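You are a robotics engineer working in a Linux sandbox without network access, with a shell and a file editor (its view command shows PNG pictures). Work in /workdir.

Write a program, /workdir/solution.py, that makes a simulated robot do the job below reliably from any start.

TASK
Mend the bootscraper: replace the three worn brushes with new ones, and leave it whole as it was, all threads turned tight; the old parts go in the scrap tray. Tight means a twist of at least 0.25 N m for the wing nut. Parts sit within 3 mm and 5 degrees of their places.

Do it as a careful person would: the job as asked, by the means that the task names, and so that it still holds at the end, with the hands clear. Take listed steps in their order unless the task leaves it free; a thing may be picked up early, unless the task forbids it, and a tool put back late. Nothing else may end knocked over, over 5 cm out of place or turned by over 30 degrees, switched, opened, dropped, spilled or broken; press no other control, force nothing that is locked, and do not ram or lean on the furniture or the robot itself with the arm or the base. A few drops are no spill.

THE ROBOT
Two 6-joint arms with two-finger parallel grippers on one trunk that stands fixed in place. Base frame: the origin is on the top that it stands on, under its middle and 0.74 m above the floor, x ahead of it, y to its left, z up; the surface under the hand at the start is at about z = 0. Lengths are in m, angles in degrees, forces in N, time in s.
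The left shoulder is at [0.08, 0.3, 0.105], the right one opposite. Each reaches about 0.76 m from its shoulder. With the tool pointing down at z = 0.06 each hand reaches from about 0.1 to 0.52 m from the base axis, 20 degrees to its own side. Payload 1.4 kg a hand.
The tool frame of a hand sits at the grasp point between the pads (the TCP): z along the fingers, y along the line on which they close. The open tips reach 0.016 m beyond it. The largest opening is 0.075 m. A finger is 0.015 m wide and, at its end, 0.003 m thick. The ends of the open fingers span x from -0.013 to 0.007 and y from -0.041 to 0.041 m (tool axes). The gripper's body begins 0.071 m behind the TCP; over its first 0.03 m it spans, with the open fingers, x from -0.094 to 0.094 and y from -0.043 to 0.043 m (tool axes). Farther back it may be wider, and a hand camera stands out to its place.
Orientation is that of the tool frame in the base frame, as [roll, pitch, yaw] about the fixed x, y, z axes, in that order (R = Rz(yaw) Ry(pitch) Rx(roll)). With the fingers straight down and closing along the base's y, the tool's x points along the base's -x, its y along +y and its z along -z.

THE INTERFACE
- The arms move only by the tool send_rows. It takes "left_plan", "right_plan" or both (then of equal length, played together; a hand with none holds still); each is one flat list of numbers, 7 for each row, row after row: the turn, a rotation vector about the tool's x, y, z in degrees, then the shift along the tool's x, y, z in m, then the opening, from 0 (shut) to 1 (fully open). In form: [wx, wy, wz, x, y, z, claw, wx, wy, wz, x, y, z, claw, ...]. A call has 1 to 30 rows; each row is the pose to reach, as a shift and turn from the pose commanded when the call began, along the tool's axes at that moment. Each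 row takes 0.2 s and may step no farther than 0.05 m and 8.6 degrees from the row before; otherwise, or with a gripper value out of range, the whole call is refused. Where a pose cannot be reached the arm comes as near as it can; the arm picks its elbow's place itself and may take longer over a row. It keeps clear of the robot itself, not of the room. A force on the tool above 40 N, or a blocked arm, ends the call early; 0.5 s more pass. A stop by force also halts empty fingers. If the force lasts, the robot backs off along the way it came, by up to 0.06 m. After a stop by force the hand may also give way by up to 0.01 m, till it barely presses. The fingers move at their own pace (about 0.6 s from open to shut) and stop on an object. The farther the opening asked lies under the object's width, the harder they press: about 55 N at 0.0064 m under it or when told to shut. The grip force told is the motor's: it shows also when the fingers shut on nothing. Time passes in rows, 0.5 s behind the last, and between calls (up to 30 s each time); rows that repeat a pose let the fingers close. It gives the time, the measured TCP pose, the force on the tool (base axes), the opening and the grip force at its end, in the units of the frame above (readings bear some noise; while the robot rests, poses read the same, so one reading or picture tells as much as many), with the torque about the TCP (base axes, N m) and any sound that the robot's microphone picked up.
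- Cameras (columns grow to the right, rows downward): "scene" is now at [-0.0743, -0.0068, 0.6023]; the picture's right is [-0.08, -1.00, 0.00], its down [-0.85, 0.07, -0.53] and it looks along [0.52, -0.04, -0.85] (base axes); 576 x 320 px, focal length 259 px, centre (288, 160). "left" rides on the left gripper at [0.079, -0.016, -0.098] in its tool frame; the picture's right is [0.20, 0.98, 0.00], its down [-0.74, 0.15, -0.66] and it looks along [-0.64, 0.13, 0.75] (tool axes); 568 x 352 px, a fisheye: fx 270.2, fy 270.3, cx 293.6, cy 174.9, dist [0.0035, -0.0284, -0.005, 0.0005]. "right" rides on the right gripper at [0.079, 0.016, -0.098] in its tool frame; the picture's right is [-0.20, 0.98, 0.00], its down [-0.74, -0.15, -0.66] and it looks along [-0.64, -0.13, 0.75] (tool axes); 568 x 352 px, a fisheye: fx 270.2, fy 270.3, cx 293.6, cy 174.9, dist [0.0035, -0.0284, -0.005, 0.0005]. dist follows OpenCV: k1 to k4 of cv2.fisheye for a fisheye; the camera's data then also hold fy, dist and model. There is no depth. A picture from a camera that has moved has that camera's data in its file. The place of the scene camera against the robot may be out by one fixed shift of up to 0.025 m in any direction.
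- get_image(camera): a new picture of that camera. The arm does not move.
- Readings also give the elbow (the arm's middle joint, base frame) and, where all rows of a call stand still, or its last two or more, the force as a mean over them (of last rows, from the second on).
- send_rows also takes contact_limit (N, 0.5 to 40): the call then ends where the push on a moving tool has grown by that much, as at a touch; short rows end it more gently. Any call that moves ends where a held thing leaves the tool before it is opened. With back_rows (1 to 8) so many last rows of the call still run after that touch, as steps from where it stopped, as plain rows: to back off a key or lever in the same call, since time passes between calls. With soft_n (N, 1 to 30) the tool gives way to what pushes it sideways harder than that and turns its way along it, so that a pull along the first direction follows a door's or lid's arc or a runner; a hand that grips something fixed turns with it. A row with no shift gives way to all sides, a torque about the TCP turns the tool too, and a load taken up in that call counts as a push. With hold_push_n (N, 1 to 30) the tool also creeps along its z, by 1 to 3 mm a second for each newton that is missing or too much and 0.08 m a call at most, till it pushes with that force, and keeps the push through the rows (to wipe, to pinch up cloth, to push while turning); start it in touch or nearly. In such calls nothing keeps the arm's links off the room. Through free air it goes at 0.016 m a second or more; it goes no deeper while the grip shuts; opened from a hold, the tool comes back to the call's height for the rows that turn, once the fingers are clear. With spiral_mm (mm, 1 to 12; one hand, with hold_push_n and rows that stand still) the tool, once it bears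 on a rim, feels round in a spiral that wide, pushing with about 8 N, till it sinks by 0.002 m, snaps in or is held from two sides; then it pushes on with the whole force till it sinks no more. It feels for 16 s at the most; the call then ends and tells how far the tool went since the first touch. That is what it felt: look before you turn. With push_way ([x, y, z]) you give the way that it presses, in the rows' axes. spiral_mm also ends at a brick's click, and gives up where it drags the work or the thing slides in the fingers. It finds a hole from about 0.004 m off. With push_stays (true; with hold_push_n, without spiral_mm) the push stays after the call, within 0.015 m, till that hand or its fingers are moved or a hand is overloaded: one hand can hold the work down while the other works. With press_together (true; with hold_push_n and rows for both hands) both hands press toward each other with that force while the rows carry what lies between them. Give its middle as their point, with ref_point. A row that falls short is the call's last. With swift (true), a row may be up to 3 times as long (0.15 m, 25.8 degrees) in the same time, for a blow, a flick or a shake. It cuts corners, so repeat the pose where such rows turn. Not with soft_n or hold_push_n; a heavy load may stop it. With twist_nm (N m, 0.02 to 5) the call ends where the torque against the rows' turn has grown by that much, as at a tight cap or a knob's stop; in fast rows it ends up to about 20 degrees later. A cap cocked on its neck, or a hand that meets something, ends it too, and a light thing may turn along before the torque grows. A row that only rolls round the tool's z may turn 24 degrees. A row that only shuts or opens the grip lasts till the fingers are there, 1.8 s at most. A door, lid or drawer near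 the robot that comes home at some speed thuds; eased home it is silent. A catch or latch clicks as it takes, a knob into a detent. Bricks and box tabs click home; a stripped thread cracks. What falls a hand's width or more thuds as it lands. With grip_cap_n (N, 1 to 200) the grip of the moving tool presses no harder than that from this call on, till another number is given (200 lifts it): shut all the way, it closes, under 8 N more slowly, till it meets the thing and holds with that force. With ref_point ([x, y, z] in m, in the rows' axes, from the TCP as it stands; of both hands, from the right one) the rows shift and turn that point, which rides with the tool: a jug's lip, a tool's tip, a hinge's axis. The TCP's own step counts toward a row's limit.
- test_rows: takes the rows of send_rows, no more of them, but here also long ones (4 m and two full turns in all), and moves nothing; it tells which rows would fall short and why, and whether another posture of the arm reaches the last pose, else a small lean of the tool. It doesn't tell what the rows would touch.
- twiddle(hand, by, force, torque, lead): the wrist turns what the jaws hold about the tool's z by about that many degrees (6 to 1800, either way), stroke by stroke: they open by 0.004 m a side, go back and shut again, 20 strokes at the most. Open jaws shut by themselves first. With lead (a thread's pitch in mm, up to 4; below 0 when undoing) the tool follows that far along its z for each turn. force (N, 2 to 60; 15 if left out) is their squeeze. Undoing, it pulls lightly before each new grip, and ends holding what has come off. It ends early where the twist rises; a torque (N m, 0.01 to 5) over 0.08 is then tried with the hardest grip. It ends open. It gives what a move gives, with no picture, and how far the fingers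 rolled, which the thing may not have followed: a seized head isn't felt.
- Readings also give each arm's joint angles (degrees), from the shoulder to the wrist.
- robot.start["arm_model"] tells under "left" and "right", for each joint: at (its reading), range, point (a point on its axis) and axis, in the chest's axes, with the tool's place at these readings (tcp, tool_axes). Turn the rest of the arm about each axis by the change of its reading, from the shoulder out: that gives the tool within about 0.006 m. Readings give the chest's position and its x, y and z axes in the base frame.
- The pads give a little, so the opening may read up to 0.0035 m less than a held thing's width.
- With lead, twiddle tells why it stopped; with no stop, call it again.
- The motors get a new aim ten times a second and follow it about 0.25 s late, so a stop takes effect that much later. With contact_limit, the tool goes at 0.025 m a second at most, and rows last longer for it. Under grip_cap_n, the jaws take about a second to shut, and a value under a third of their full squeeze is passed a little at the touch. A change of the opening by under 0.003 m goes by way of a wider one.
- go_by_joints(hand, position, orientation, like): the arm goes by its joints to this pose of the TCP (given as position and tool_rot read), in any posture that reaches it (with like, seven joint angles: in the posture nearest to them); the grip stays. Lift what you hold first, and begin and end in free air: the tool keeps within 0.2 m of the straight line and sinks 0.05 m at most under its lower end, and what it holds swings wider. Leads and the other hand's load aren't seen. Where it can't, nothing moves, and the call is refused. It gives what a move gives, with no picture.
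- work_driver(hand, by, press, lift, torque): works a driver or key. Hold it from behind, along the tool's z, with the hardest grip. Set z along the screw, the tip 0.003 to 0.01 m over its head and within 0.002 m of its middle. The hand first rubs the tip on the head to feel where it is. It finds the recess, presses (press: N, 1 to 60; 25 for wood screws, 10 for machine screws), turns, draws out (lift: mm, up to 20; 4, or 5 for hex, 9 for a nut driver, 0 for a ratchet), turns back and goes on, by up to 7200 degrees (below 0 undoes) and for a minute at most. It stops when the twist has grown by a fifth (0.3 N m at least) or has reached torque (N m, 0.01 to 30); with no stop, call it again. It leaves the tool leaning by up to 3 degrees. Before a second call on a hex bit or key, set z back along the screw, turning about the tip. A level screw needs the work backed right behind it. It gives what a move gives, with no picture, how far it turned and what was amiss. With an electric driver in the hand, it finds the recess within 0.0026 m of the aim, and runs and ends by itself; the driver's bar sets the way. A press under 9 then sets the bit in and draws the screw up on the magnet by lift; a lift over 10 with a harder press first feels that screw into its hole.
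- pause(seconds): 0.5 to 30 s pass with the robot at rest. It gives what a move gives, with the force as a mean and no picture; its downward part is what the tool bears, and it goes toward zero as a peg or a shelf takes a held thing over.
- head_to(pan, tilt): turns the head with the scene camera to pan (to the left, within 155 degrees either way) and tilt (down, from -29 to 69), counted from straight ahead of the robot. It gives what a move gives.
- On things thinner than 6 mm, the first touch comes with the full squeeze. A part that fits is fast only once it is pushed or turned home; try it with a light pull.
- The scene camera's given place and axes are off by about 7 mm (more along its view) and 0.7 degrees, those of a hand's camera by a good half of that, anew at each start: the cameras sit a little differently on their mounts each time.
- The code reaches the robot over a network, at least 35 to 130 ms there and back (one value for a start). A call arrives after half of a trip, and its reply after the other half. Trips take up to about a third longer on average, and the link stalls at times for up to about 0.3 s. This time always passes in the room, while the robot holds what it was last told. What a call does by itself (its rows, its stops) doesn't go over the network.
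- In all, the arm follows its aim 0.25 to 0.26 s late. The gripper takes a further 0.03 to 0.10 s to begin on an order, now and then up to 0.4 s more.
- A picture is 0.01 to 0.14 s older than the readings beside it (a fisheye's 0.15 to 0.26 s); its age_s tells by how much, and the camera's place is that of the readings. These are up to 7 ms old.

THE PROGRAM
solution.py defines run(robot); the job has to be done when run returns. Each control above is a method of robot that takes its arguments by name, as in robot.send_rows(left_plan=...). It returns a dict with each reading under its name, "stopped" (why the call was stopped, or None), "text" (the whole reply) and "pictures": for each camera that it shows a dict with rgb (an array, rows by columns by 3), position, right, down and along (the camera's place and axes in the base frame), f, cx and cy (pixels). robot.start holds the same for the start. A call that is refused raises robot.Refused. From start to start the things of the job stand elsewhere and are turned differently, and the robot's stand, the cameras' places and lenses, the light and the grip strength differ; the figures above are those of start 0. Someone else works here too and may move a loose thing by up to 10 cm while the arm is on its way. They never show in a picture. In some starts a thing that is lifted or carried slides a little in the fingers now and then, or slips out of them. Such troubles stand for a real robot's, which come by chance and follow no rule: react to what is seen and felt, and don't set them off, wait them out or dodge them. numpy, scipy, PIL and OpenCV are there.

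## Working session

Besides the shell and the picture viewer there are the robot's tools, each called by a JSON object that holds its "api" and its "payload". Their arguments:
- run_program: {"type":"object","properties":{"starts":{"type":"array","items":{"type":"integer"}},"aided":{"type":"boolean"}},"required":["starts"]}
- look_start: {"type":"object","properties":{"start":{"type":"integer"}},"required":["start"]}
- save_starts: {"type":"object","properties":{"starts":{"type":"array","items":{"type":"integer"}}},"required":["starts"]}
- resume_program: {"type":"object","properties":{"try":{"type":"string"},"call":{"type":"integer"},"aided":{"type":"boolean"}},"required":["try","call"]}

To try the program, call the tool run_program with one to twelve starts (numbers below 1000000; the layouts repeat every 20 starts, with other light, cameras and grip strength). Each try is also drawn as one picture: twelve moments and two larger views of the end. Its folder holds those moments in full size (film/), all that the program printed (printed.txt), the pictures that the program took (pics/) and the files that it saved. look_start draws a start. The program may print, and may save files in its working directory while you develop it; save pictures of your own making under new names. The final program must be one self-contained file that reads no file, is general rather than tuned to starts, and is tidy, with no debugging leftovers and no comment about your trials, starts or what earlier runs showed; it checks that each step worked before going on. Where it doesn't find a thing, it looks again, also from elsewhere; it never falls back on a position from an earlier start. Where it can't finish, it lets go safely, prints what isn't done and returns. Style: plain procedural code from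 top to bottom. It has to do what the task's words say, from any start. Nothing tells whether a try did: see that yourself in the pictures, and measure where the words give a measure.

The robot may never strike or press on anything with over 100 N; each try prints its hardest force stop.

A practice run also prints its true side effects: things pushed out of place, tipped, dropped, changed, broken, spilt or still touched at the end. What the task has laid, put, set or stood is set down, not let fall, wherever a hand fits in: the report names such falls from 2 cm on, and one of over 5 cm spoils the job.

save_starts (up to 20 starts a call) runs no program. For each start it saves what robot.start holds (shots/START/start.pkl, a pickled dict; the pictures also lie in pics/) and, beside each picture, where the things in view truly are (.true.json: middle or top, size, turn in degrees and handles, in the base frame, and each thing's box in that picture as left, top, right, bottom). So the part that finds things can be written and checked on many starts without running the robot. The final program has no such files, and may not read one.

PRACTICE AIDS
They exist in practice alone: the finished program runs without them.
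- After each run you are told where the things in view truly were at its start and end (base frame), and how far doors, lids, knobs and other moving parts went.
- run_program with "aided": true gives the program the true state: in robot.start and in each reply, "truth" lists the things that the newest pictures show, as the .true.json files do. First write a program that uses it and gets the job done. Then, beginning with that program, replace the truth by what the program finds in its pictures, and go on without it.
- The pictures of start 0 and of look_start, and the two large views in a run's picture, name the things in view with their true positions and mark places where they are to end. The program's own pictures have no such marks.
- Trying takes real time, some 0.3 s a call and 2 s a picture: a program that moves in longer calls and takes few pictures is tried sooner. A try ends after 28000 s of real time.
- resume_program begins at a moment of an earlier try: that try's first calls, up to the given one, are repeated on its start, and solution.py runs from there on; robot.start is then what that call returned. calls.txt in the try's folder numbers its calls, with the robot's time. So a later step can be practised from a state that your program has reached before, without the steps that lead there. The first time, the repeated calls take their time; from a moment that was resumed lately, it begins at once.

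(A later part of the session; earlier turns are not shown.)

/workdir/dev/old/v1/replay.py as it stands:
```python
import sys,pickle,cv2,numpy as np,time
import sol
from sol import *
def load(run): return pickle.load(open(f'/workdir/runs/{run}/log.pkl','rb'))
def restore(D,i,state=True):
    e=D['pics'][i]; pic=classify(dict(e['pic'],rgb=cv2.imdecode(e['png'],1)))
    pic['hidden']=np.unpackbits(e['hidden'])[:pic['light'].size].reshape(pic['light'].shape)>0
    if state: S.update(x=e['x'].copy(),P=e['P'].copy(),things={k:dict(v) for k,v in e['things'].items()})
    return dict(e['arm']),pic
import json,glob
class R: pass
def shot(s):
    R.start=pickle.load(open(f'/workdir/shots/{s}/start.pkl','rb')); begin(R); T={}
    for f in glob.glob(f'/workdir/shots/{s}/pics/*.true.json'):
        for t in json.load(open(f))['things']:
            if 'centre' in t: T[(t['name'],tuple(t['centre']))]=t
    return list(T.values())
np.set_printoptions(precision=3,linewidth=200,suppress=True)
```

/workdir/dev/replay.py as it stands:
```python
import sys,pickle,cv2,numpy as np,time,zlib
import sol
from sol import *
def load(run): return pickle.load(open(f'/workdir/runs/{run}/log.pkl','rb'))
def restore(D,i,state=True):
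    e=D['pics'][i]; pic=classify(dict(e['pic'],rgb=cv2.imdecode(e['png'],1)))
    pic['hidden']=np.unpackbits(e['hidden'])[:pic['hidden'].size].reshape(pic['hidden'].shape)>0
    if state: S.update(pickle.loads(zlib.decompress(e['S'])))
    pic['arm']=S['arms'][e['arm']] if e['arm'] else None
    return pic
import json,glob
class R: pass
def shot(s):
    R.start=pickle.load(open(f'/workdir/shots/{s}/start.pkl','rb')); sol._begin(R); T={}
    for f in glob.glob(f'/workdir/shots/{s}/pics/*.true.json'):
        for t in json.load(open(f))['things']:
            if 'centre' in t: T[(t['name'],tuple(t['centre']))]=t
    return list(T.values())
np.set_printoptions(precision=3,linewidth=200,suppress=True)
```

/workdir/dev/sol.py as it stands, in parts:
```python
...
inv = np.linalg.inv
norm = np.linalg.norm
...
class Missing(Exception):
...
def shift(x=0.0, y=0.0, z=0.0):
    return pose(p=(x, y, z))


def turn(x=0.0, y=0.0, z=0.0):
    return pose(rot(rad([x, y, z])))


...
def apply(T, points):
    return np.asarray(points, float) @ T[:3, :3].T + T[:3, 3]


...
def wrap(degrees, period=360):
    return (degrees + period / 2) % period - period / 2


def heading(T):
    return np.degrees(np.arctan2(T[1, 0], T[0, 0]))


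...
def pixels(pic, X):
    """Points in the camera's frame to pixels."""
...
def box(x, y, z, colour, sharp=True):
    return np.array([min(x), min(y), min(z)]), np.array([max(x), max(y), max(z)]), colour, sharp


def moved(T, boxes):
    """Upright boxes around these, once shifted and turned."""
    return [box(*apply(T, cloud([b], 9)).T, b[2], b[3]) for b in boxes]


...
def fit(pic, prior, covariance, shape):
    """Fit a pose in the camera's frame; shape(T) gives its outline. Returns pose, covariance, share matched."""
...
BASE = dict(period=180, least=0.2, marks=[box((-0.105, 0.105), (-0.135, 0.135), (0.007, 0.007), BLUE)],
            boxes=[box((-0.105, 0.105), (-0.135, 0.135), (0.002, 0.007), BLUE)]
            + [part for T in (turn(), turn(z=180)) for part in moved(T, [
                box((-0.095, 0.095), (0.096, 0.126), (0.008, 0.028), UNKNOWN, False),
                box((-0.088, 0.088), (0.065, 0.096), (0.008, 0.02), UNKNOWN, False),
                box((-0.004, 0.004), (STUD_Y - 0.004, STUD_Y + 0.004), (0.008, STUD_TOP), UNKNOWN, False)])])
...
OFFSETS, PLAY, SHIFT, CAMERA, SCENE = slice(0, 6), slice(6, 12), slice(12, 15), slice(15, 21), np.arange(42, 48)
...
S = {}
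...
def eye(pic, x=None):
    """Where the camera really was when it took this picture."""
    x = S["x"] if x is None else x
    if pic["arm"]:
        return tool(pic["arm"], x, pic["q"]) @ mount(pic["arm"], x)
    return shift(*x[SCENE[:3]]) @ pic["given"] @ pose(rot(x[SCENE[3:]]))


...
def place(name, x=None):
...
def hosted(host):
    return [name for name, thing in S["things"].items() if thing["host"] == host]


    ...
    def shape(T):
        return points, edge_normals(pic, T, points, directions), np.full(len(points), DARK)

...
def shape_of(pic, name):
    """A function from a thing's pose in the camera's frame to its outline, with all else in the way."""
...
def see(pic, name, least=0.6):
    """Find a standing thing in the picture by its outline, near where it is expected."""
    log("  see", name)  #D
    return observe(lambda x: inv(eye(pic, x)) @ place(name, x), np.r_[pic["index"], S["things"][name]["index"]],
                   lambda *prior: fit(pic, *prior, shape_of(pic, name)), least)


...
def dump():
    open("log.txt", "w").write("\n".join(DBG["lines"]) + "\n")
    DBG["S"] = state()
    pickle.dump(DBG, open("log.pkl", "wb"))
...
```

View /workdir/pics/m.png

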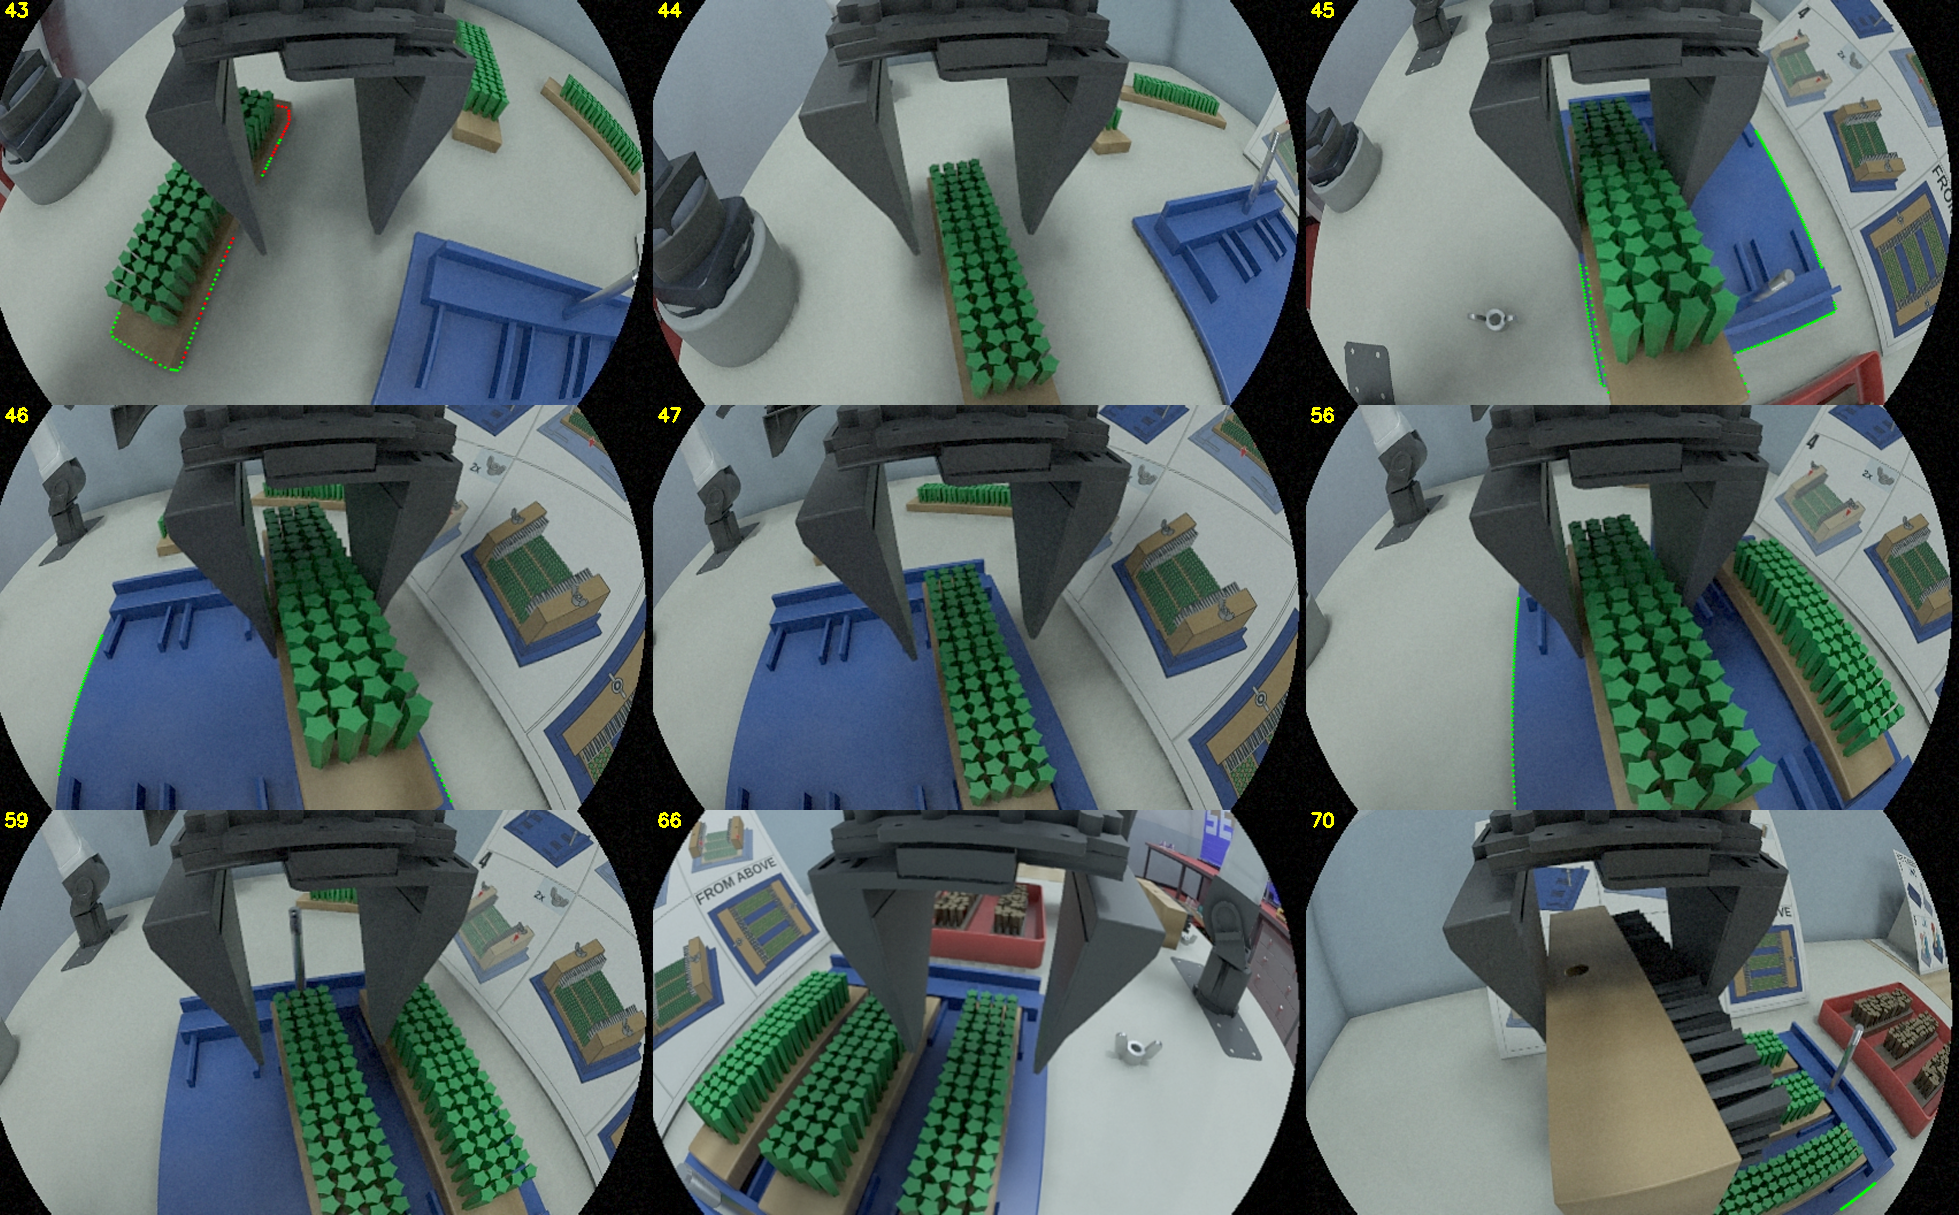

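```bash
cd /workdir/dev; cat > ov.py <<'EOF'
"""overlay helper: ov(pic, T_cam_obj, boxes) -> image; tri: triangulate"""
from replay import *
def draw_boxes(pic,items,sc=3,crop=None,gamma=.7,label=None):
    im=cv2.resize(pic['rgb'][:,:,::-1],None,fx=sc,fy=sc,interpolation=cv2.INTER_CUBIC); im=(255*(im/255.)**gamma).astype(np.uint8)
    for T,boxes,col in items:
        for low,high,*_ in boxes:
            for axis in range(3):
                st=np.linspace(low[axis],high[axis],24)
                for a in low,high:
                    for b in low,high:
                        e=np.empty((24,3)); e[:,axis],e[:,axis-1],e[:,axis-2]=st,a[axis-1],b[axis-2]
                        uv=(pixels(pic,apply(T,e))+.5)*sc-.5
                        cv2.polylines(im,[np.round(uv*16).astype(np.int32)],False,col,1,cv2.LINE_AA,4)
    im=np.ascontiguousarray(im[::-1,::-1])
    if crop: im=np.ascontiguousarray(im[int(crop[1]*sc):int(crop[3]*sc),int(crop[0]*sc):int(crop[2]*sc)])
    if label is not None: cv2.putText(im,str(label),(4,16),0,.6,(0,255,255),2)
    return im
def mont(ims,cols,out='/workdir/pics/m.png'):
    h=max(i.shape[0] for i in ims); w=max(i.shape[1] for i in ims); ims=[np.pad(i,((0,h-i.shape[0]),(0,w-i.shape[1]),(0,0))) for i in ims]
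    while len(ims)%cols: ims.append(ims[0]*0)
    cv2.imwrite(out,np.vstack([np.hstack(ims[i:i+cols]) for i in range(0,len(ims),cols)]))
EOF
cat > t_rail.py <<'EOF'
from ov import *
D=load('008_start0')
def half(bs): return [p for T in (turn(),turn(z=180)) for p in moved(T,bs)]
B=half([box((-.095,.095),(.093,.115),(.008,.022),0),box((-.095,.095),(.115,.119),(.008,.034),0)]+[box((x+s*.021,x+s*.024),(.06,.093),(.008,.016),0) for x in (-.062,0,.062) for s in (-1,1)])
ims=[]
for i,crop in ((34,(200,60,490,350)),(35,(60,100,350,352))):
    pic=restore(D,i); see(pic,'base',.5); T=inv(eye(pic))@place('base')
    ims.append(draw_boxes(pic,[],3.4,crop,label=i)); ims.append(draw_boxes(pic,[(T,B+BASE['boxes'][:1],(0,255,255))],3.4,crop,label=i))
mont(ims,2)
EOF
python3 t_rail.py
```

```text
(no output)
```

View /workdir/pics/m.png

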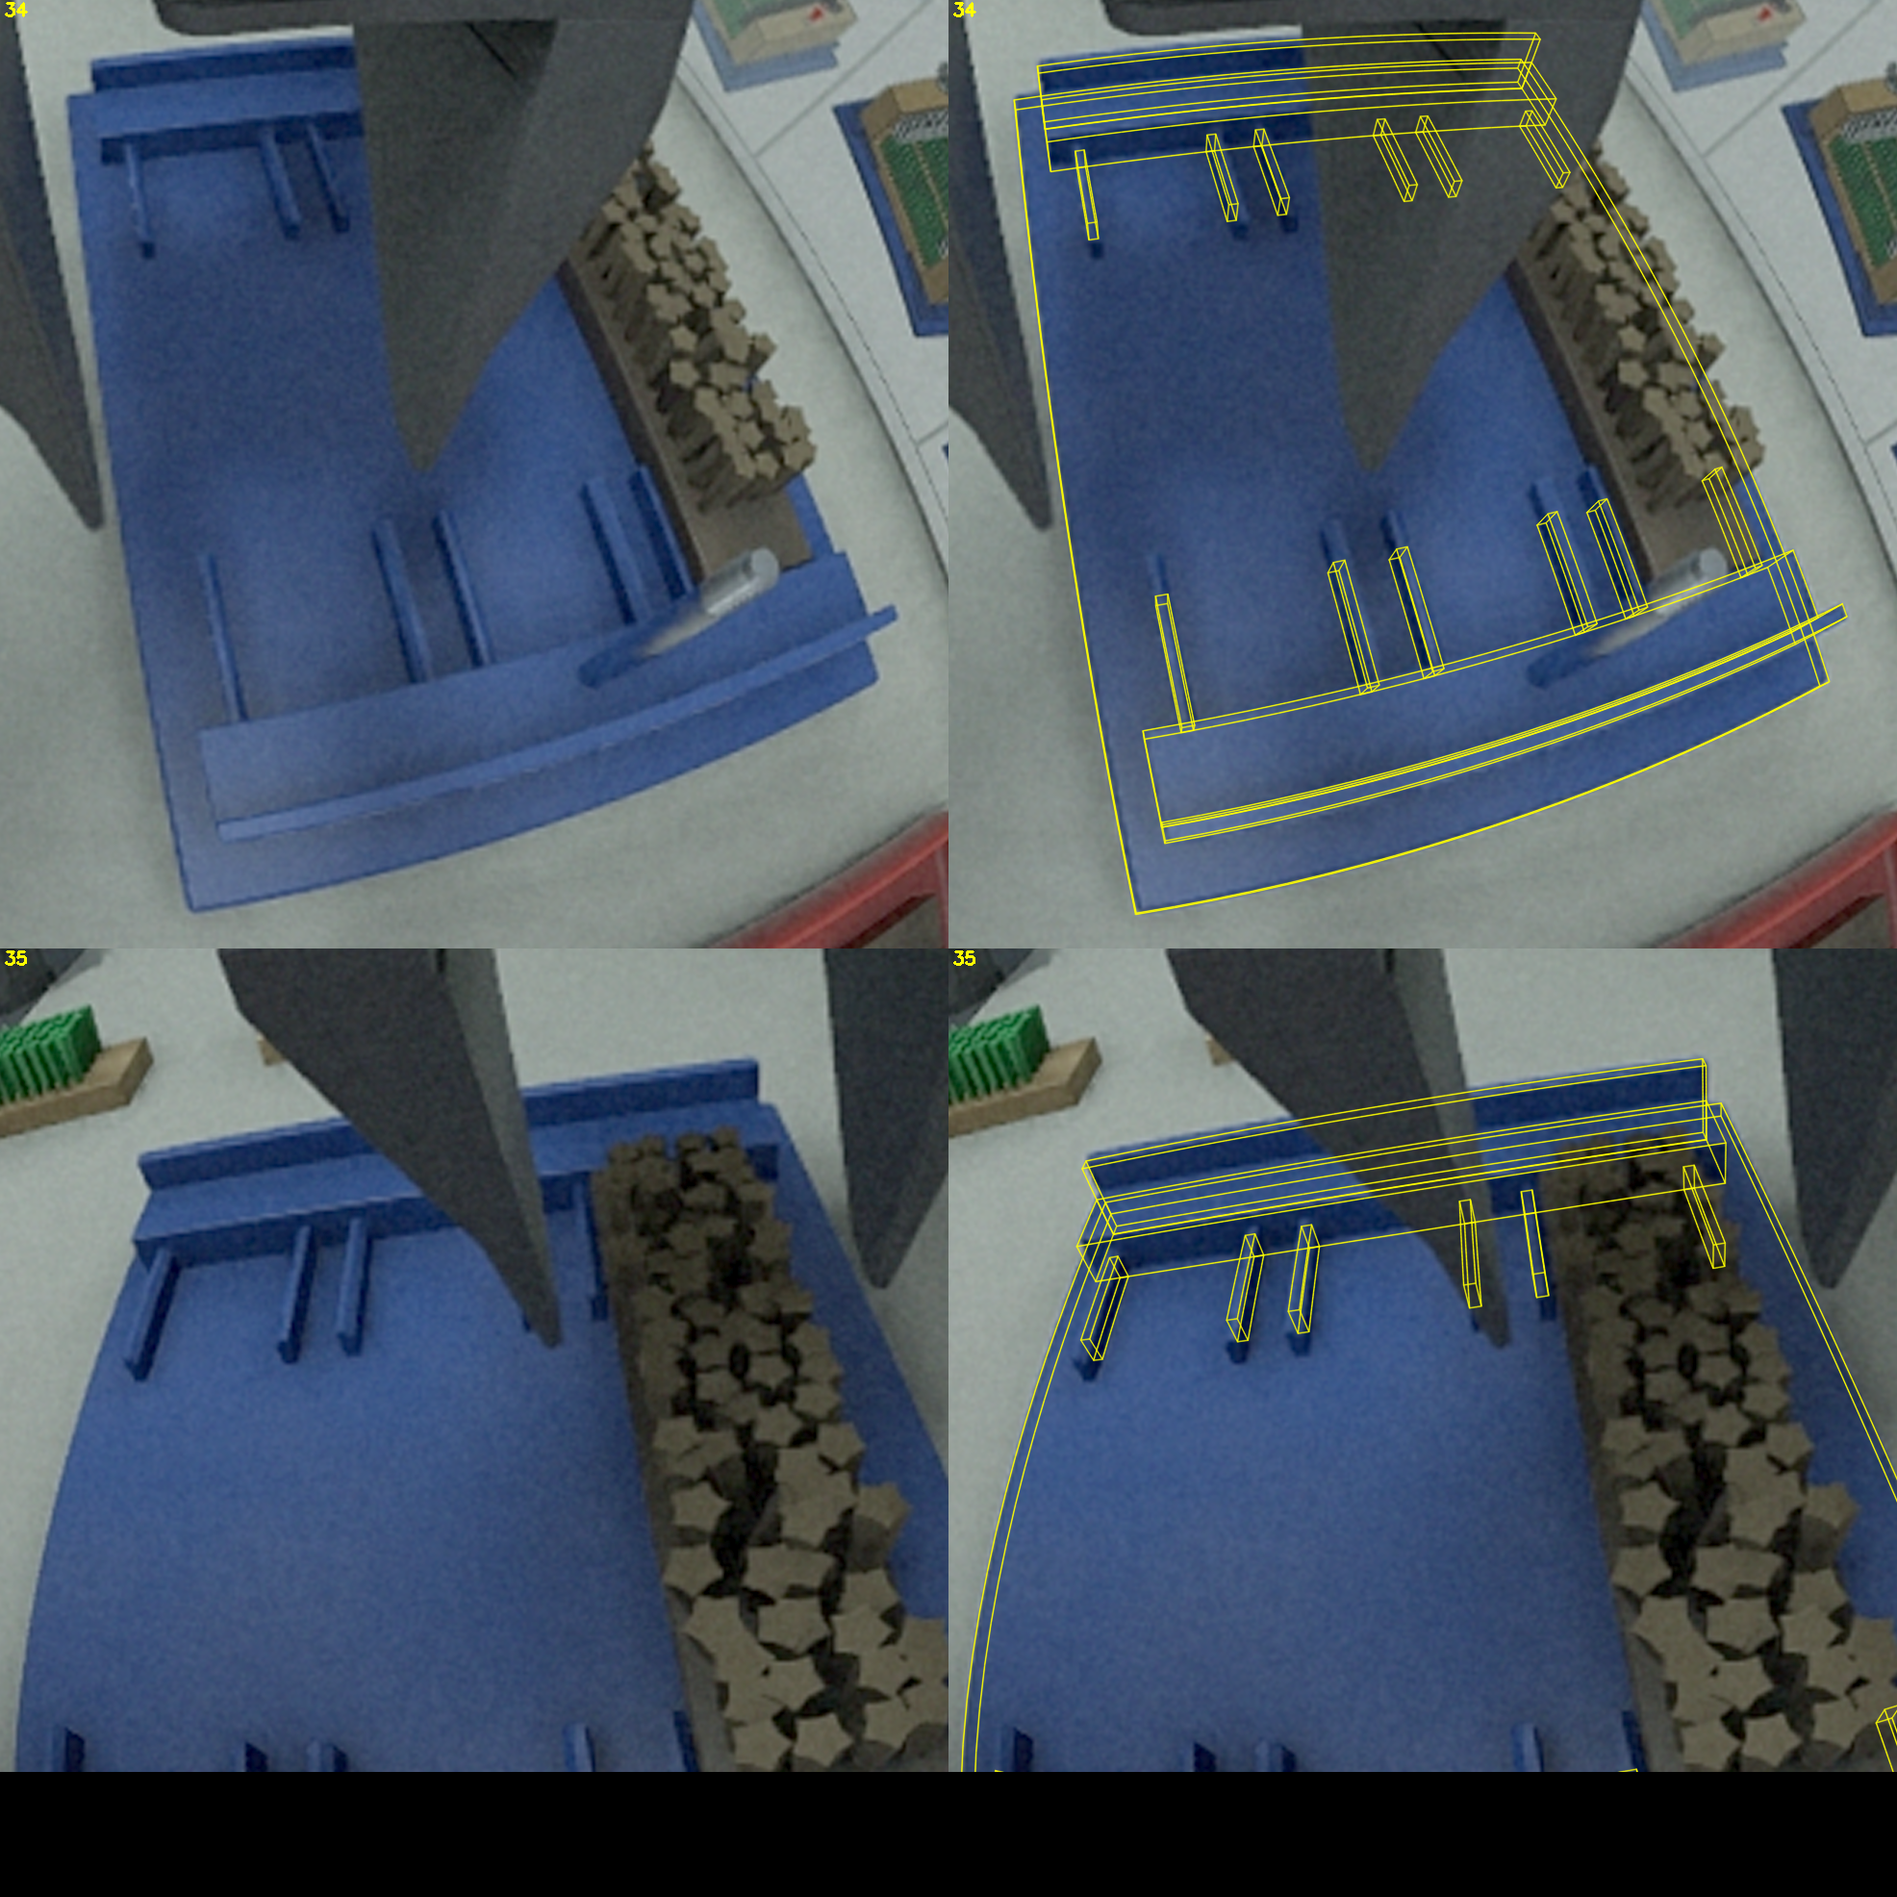

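```bash
cd /workdir/dev; sed -n '494,579p' ../runs/008_start0/log.txt | cut -c1-210; python3 view.py 008_start0 2 3.2 43 48 51 60 crop=60,40,370,340
```

```text
STEP 11 call 256 bring ('new brush 2', 'base') cpu 37
 travel height 0.07 room 19.7 rows 7
t418 c257 r [ 201.5 -440.4  149. ] yaw -45.1 z [-0.1 -0. ] lag [ 0.4  0.8  0.4 -0.6  0.5  0.6] F [-0.1  1.2 -2.2] Mz -0.08 gap 52.2 0.0   
  TEST [141. 119.  20.] every row is in reach
GRIP new brush 2 left [-0.003  0.     0.02 ] lean 10 0
  lookouts 7 [('4.2', array([-120.,   -0.,   30.]), 0), ('4.2', array([ 0.,  0., 80.]), 30)]
  TEST [ 21. 117.  50.] every row is in reach
 travel height 0.05 room 3.3 rows 8
t421 c260 l [ 20.8 114.6  48.2] yaw 0.8 z [-9.9 -0. ] lag [ 0.1  0.4 -0.8 -0.2  0.5 -0.1] F [ 1.  -1.5  1. ] Mz -0.02 gap 50.0 0.1   
PHOTO 40 left
  spots [('0.37', array([138., 119.,   0.]), -2)]
   fit 1.00 surprise 0.0 [ 0. -0.  0.] [-0. -0. -0.]
  see new brush 2
   fit 0.94 surprise 0.5 [ 0.4 -0.6 -2.3] [-0.6 -0.4  1.6]
 travel height 0.07 room 12.8 rows 4
t423 c262 l [134.4 121.6  70.7] yaw -0.2 z [ 9.9 -0.2] lag [ 0.1  0.5  0.6  0.2 -0.5  0.2] F [-0.6 -1.2 -1.4] Mz 0.03 gap 50.0 0.1   
PHOTO 41 left
  see new brush 2
   fit 0.00 surprise 0.0 [-0. -0. -0.] [-0.  0. -0.]
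t425 c264 l [132.6 120.8  22. ] yaw -0.4 z [9.8 0.1] lag [ 0.2 -0.4 -1.1  1.2 -0.4  0.1] F [2.3 0.4 6.9] Mz -0.05 gap 49.8 0.0   
t426 c265 l [133.3 119.7  21.8] yaw -0.2 z [ 9.9 -0.2] lag [ 0.2 -0.4 -1.1  0.8 -0.4  0.2] F [-1.  -0.2  7.5] Mz 0.02 gap 39.1 54.6   
      TRUE new brush 2 [144. 121.  19.] -178.0 0 est-true [-7.2 -1.4  0. ] -2.2 base [0.385, -0.108] -90.0 est-true [-0.6 -4.7]
t427 c266 l [133.  121.3  36.7] yaw -0.2 z [9.7 0.1] lag [-0.   0.6  0.7 -0.  -0.4  0. ] F [ 0.5 -0.8 -2.9] Mz -0.02 gap 39.1 54.6   
      TRUE new brush 2 [143. 122.  33.] -178.0 0 est-true [-6.4 -0.7  0.9] -2.2 base [0.385, -0.108] -90.0 est-true [-0.6 -4.7]
  TEST [160.   4.  22.] every row is in reach
 travel height 0.04 room 14.5 rows 13
t431 c268 l [160.    2.3  39.6] yaw -89.9 z [  0.  -10.2] lag [-0.2 -0.2  0.6  0.1  0.3  0.4] F [-1.4  3.7 -0.6] Mz 0.12 gap 39.1 54.7   
t432 c269 l [158.8   5.   23.2] yaw -89.9 z [-0.1 -9.9] lag [ 0.2 -1.5 -0.8  0.7  0.2  0.4] F [-1.1 -0.8  7.7] Mz 0.01 gap 39.1 55.7   
      TRUE new brush 2 [162.   2.  19.] 92.0 1 est-true [-3.2 -0.6  1.4] -2.0 base [0.385, -0.108] -90.0 est-true [-0.6 -4.7]
  short 1.5
t432 c270 l [159.3   5.3  23.7] yaw -89.8 z [-0.1 -9.9] lag [ 0.1 -0.5 -0.3 -0.2  0.1  0.2] F [-0.5  0.3  1.3] Mz 0.0 gap 39.1 55.2   
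t434 c271 l [159.2   5.2  23.6] yaw -89.8 z [-0.1 -9.9] lag [ 0.1 -0.5 -0.3 -0.2  0.1  0.3] F [-1.1  0.6  0.5] Mz 0.0 gap 52.2 0.1   
      TRUE new brush 2 [163.   2.  19.] 92.0 0 est-true [-4.2 -0.6  0. ] -2.0 base [0.385, -0.108] -90.0 est-true [-0.6 -4.7]
t435 c272 l [159.4   7.1  72.5] yaw -89.8 z [-0.2 -9.3] lag [ 0.   0.7  0.5 -0.   0.2  0.2] F [ 0.3  0.6 -1.9] Mz 0.03 gap 52.2 0.0   
PHOTO 42 left
      TRUE new brush 2 [163.   2.  19.] 92.0 0 est-true [-4.2 -0.6  0. ] -2.0 base [0.385, -0.108] -90.0 est-true [-0.6 -4.7]
 travel height 0.07 room 24.2 rows 15
t439 c274 l [199.2 329.1 151.1] yaw 11.9 z [-0.   0.2] lag [ 0.7  0.3 -0.6 -0.1 -0.2 -0.1] F [ 1.3 -2.2 -0.3] Mz -0.02 gap 52.2 0.0   
  TEST [159.  -1.  20.] every row is in reach
GRIP new brush 2 right [ 0.003 -0.     0.02 ] lean 10 0
  lookouts 15 [('2.1', array([ -0., -70.,  30.]), 30), ('2.6', array([-60., -70.,  30.]), -30)]
  TEST [229.  -1.  50.] every row is in reach
 travel height 0.07 room 17.0 rows 25
t445 c277 r [228.6  -2.9  50.2] yaw 119.7 z [ 4.9 -8.6] lag [ 0.1 -0.8 -0.1  0.3 -0.4  0.6] F [-0.9 -2.9  0.3] Mz -0.01 gap 50.2 0.1   
PHOTO 43 right
  spots [('0.43', array([159.,   5.,   0.]), -90)]
   fit 1.00 surprise 0.0 [0. 0. 0.] [-0.  0.  0.]
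  see new brush 2
   fit 0.60 surprise 0.3 [ 4.1 -0.3  0.1] [-0.  -0.   1.5]
 travel height 0.07 room 18.2 rows 6
t447 c279 r [158.3  -3.6  68.2] yaw 91.8 z [-0.7  9.6] lag [-0.4  0.7 -0.3  0.5  0.1 -0.7] F [2.5 4.5 1.2] Mz 0.04 gap 50.2 0.0   
PHOTO 44 right
  see new brush 2
   fit 0.00 surprise 0.0 [-0.  0.  0.] [-0.  0. -0.]
t449 c281 r [157.1  -4.   24. ] yaw 91.8 z [-0.3  9.8] lag [-0.  -1.1 -0.7  1.4 -0.3 -0.4] F [ 0.8 -0.1  6.2] Mz 0.07 gap 50.2 0.1   
t450 c282 r [156.3  -4.3  24.1] yaw 91.6 z [-0.6  9.8] lag [-0.1 -1.2 -0.7  1.5 -0.6 -0.2] F [-0.5  0.8  5.7] Mz -0.02 gap 39.1 54.6   
      TRUE new brush 2 [158.   2.  19.] 92.0 0 est-true [-1.8 -1.6  0. ] -0.3 base [0.385, -0.108] -90.0 est-true [-0.6 -4.6]
t451 c283 r [155.9  -6.9  38.5] yaw 91.5 z [-0.8  9.3] lag [-0.2  0.7  0.9  0.  -0.4 -0.3] F [ 0.5  0.  -2.7] Mz 0.0 gap 39.1 54.8   
      TRUE new brush 2 [157.  -1.  32.] 92.0 1 est-true [-1.3 -1.2  1.3] -0.4 base [0.385, -0.108] -90.0 est-true [-0.6 -4.6]
  lookouts 13 [('2.7', array([-60., 140.,  80.]), 0), ('2.9', array([-60., 140.,  80.]), -30)]
  TEST [ 306. -176.  126.] every row is in reach
 travel height 0.06 room 13.4 rows 8
t455 c285 r [ 306.7 -176.2  123.6] yaw 89.7 z [ -0.7 -10.5] lag [ 0.2  0.6  0.3 -0.5 -0.5  0. ] F [-3.1 -1.5 -3.2] Mz -0.03 gap 39.1 55.2   
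PHOTO 45 right
  load 1.00 [-0.  -0.1  1.3] [ 0.  -2.  -0.1] sd [5.  0.4 3.3]
  see base
   fit 1.00 surprise 1.3 [-0.  -1.4 -0.1] [-0.2  0.  -0.1]
 travel height 0.16 room 12.0 rows 8
t458 c287 r [ 445.7 -119.7   64. ] yaw 89.5 z [ 0.5 12.1] lag [ 0.3 -1.   0.6 -0.3  0.3  0.2] F [-3.8 -1.4 -1.3] Mz -0.04 gap 39.1 55.1   
PHOTO 46 right
  see base
   fit 1.00 surprise 0.3 [-0.4  0.5  0. ] [0.1 0.1 0.1]
t459 c289 r [ 444.9 -117.2   50.5] yaw 89.9 z [ 0.1 12.2] lag [-0.1 -0.6  0.2  0.2  0.1  0. ] F [-0.3 -0.2 -0.3] Mz -0.03 gap 39.1 54.9   
      TRUE new brush 2 [ 446. -106.   53.] 90.0 3 est-true [-1.3 -5.7 -6. ] -0.2 base [0.385, -0.108] -90.0 est-true [-0.6 -4.8]
t460 c290 r [ 446.2 -119.2   33.3] yaw 89.6 z [-0.  11.7] lag [ 0.3 -0.5 -0.7  0.7 -0.3 -0.5] F [-1.8 -0.5  1.6] Mz 0.05 gap 39.1 55.0   
      TRUE new brush 2 [ 446. -106.   36.] 90.0 3 est-true [ 0.1 -7.7 -6.2] -0.5 base [0.385, -0.108] -90.0 est-true [-0.6 -4.8]
  sunk 11.2
t461 c291 r [ 446.  -119.1   30.7] yaw 89.5 z [-0.1 12.1] lag [ 0.2 -1.4 -0.9  0.4 -0.6 -0.4] F [2.7 0.7 5.6] Mz 0.02 gap 39.1 54.3   
      TRUE new brush 2 [ 446. -106.   34.] 90.0 4 est-true [-0.1 -7.6 -6.9] -0.6 base [0.385, -0.108] -90.0 est-true [-0.6 -4.8]
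  short 0.1
t462 c292 r [ 446.  -119.4   31.3] yaw 89.5 z [ 0. 12.] lag [ 0.1 -0.6 -0.1 -0.5 -0.3 -0.3] F [2.1 1.  3. ] Mz 0.04 gap 39.1 54.9   
t463 c293 r [ 446.  -119.4   31.2] yaw 89.5 z [-0.1 12. ] lag [ 0.2 -0.5 -0.3 -0.3 -0.3 -0.3] F [-0.9 -1.4  0.3] Mz 0.03 gap 52.2 0.1   
      TRUE new brush 2 [ 446. -106.   34.] 90.0 4 est-true [ 0.4 -7.6 -7. ] -0.7 base [0.385, -0.108] -90.0 est-true [-0.6 -4.8]
t464 c294 r [ 446.6 -120.3   77.7] yaw 89.2 z [-0.6 11.7] lag [ 0.   1.2  0.2 -0.2 -0.3 -0.3] F [-2.8 -0.7 -3.4] Mz 0.02 gap 52.2 0.0   
PHOTO 47 right
      TRUE new brush 2 [ 446. -106.   34.] 90.0 4 est-true [ 0.4 -7.6 -7. ] -0.7 base [0.385, -0.108] -90.0 est-true [-0.6 -4.8]
```

View /workdir/pics/m.png

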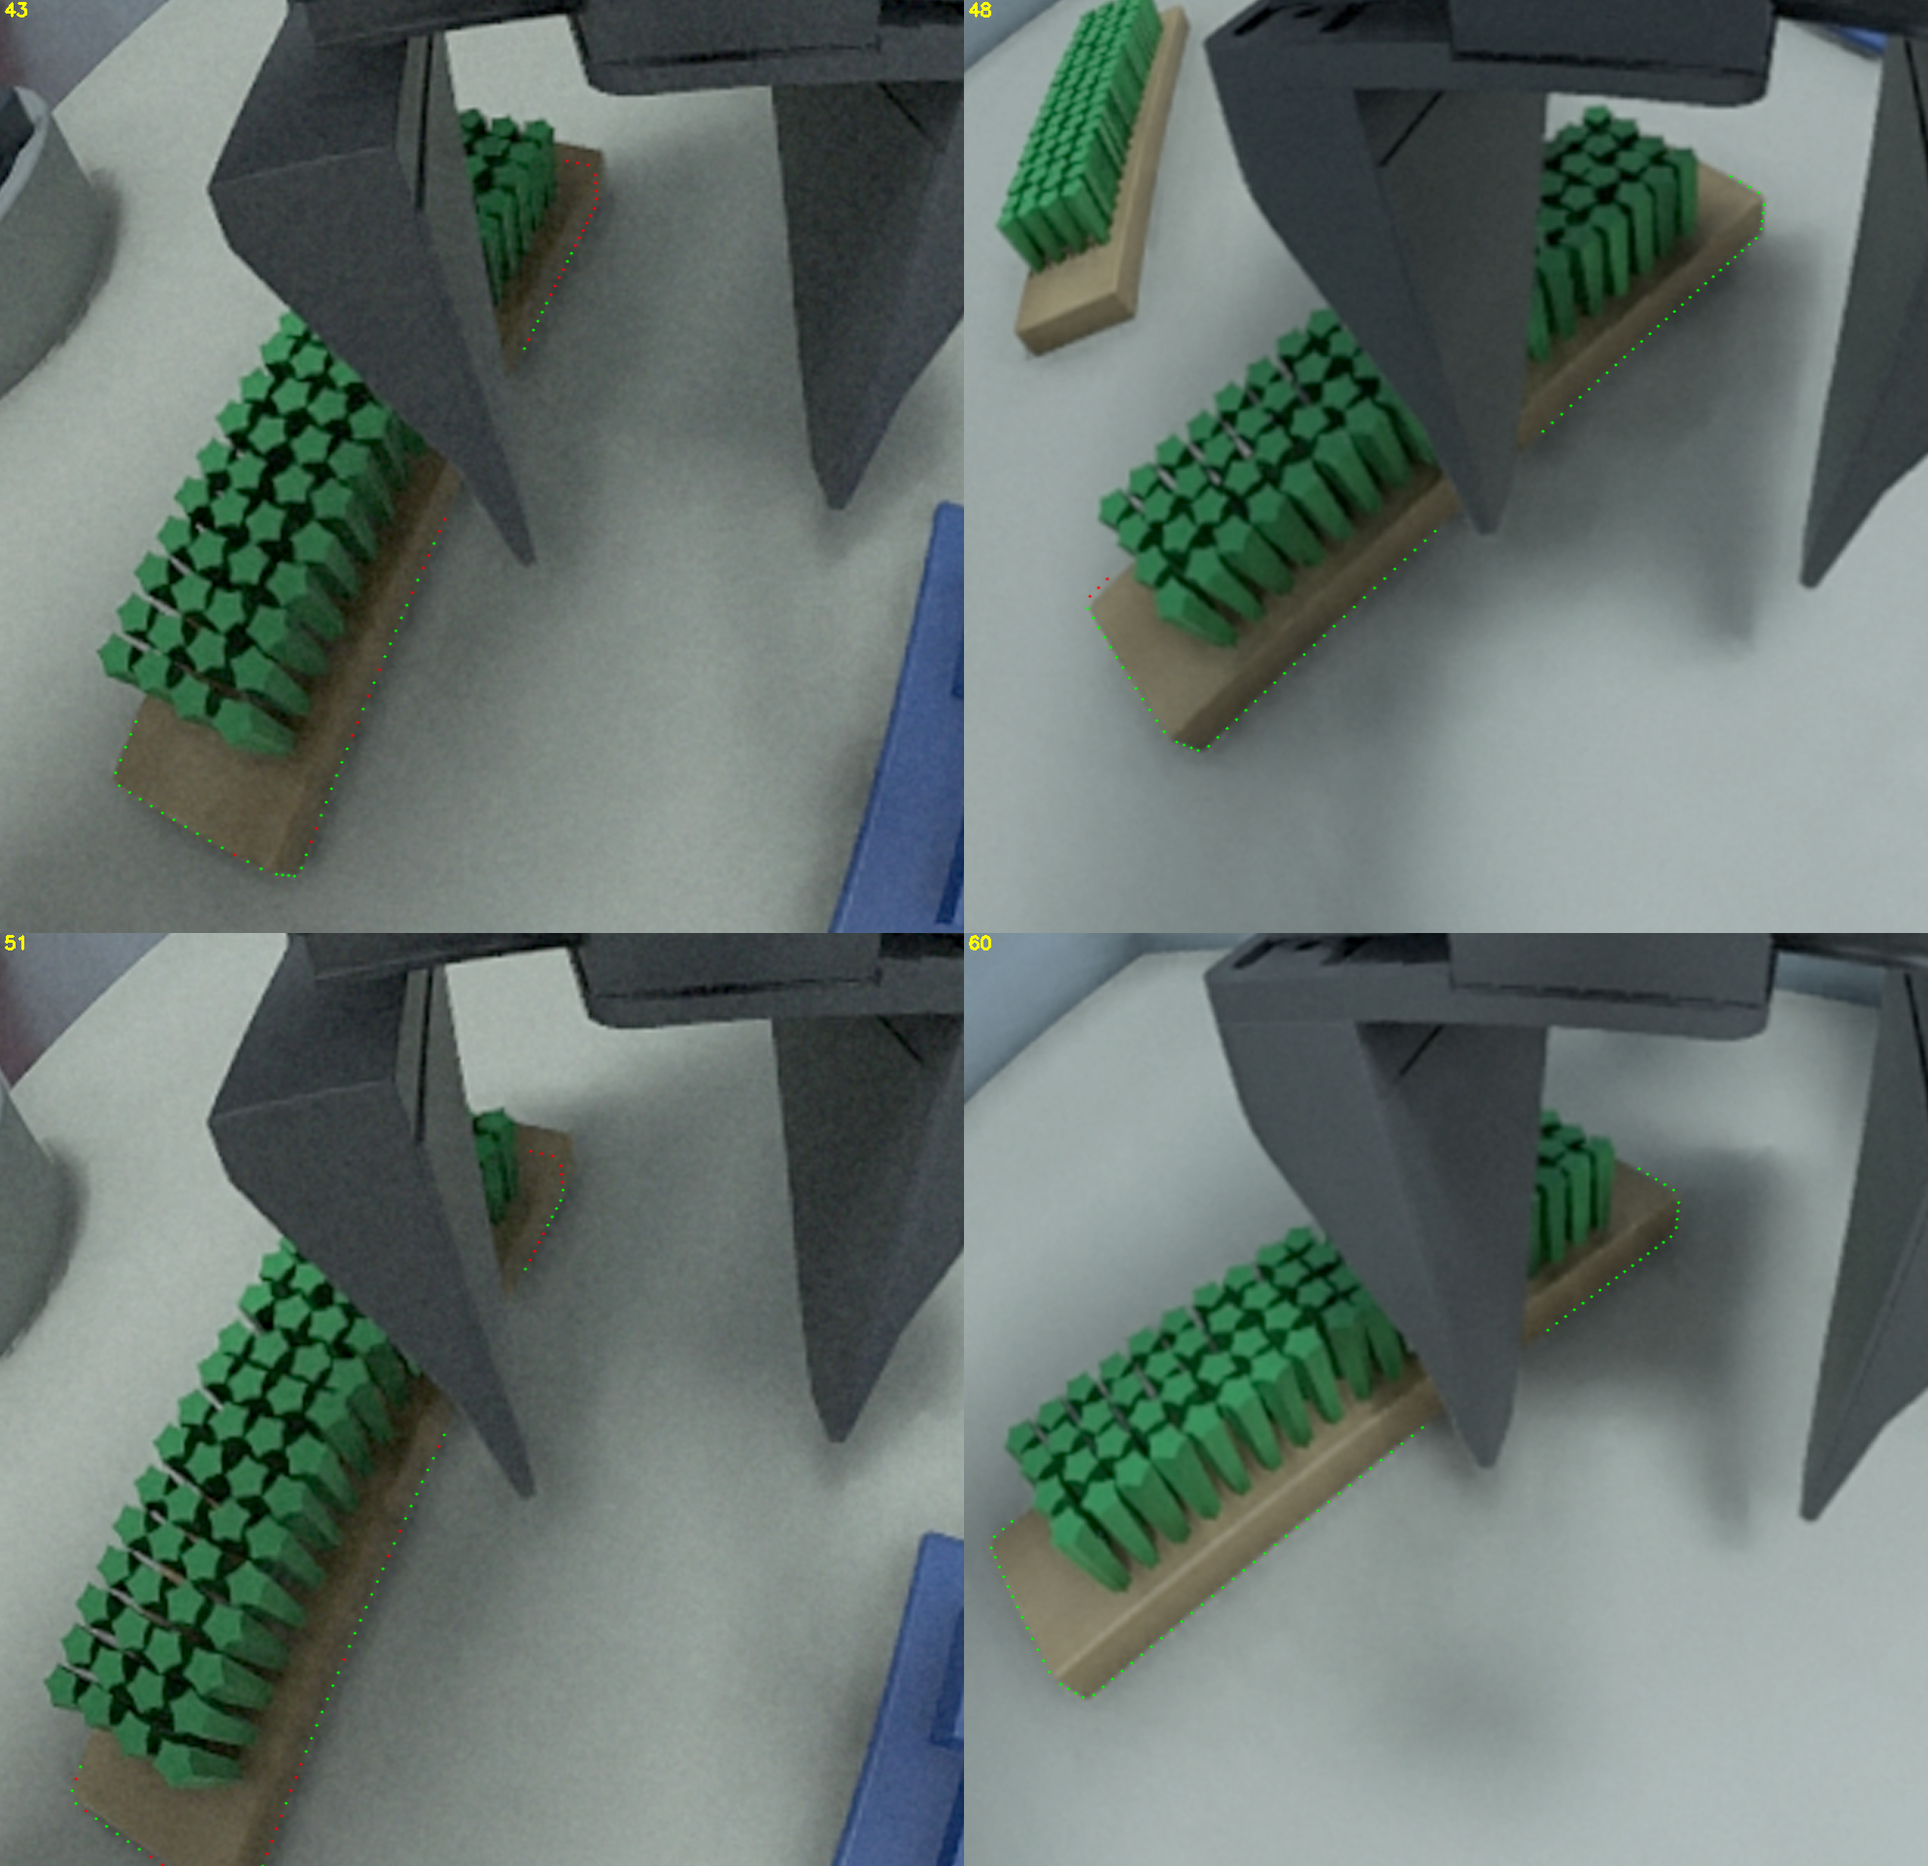

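```bash
cd /workdir/dev; cat > t_collect.py <<'EOF'
from replay import *
import sys
out=[]
KEY={'bas':'boots','new':'green','lef':'black','rig':'black'}
for run in sys.argv[2:]:
    D=load(run); last={}
    for i,e in enumerate(D['pics']):
        if not e['arm']: continue
        pic=restore(D,i); arm=pic['arm']
        for name in hosted(None):
            if 'nut' in name or name[:3] not in KEY or not e['truth']: continue
            ts=[t for t in e['truth'] if t['name'].startswith(KEY[name[:3]]) and 'centre' in t]
            if not ts: continue
            P=place(name); mid=(0,-.016,0) if 'side' in name else (0,0,0)
            t=min(ts,key=lambda t:norm(apply(P,mid)[:2]-t['centre'][:2]))
            if norm(apply(P,mid)[:2]-t['centre'][:2])>.03 or t['tilt']>1 or abs(t['centre'][2]-t['size'][2]/2)>.003 and name!='base': continue
            yaw=t['yaw']+(90 if name=='base' else 0); yaw=heading(P)+wrap(yaw-heading(P),180)
            W=shift(*t['centre'][:2])@turn(z=yaw)@shift(*-np.array(mid))
            b=[t for t in e['truth'] if t['name'].startswith('boots')]
            off=place('base')[:2,3]-b[0]['centre'][:2] if b and 'base' in S['things'] else np.zeros(2)
            prior=inv(eye(pic))@shift(*off)@W
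            if norm(prior[:3,3])>.36: continue
            cov=np.diag(np.r_[.005,.005,.005,.02,.02,.025]**2)
            n=len(shape_of(pic,name)(prior)[0])
            if n<50: continue
            T,after,share=fit(pic,prior,cov,shape_of(pic,name))
            if share>.85:
                out.append(dict(run=run,i=i,arm=arm['name'],name=name,q=pic['q'],W=W,T=T,cov=after,n=n,share=share,load=arm['load']['weight'] if arm['load'] else 0,
                  model={k:arm[k] for k in ('axes','points','at','range','tool','chest','name')},cam=S['x'][arm['index']][CAMERA],x=S['x'][arm['index']]))
    print(run,len(out),flush=True)
pickle.dump(out,open(sys.argv[1],'wb'))
EOF
(python3 t_collect.py /tmp/c1.pkl 008_start0 008_start17 008_start13 008_start2 007_start0 &  python3 t_collect.py /tmp/c2.pkl 008_start15 008_start3 008_start4 008_start5 007_start5 007_start17; wait)
```

```text
008_start15 22
008_start0 43
008_start3 53
008_start17 76
008_start4 74
008_start5 82
008_start13 85
007_start5 96
008_start2 107
007_start17 104
007_start0 123
```

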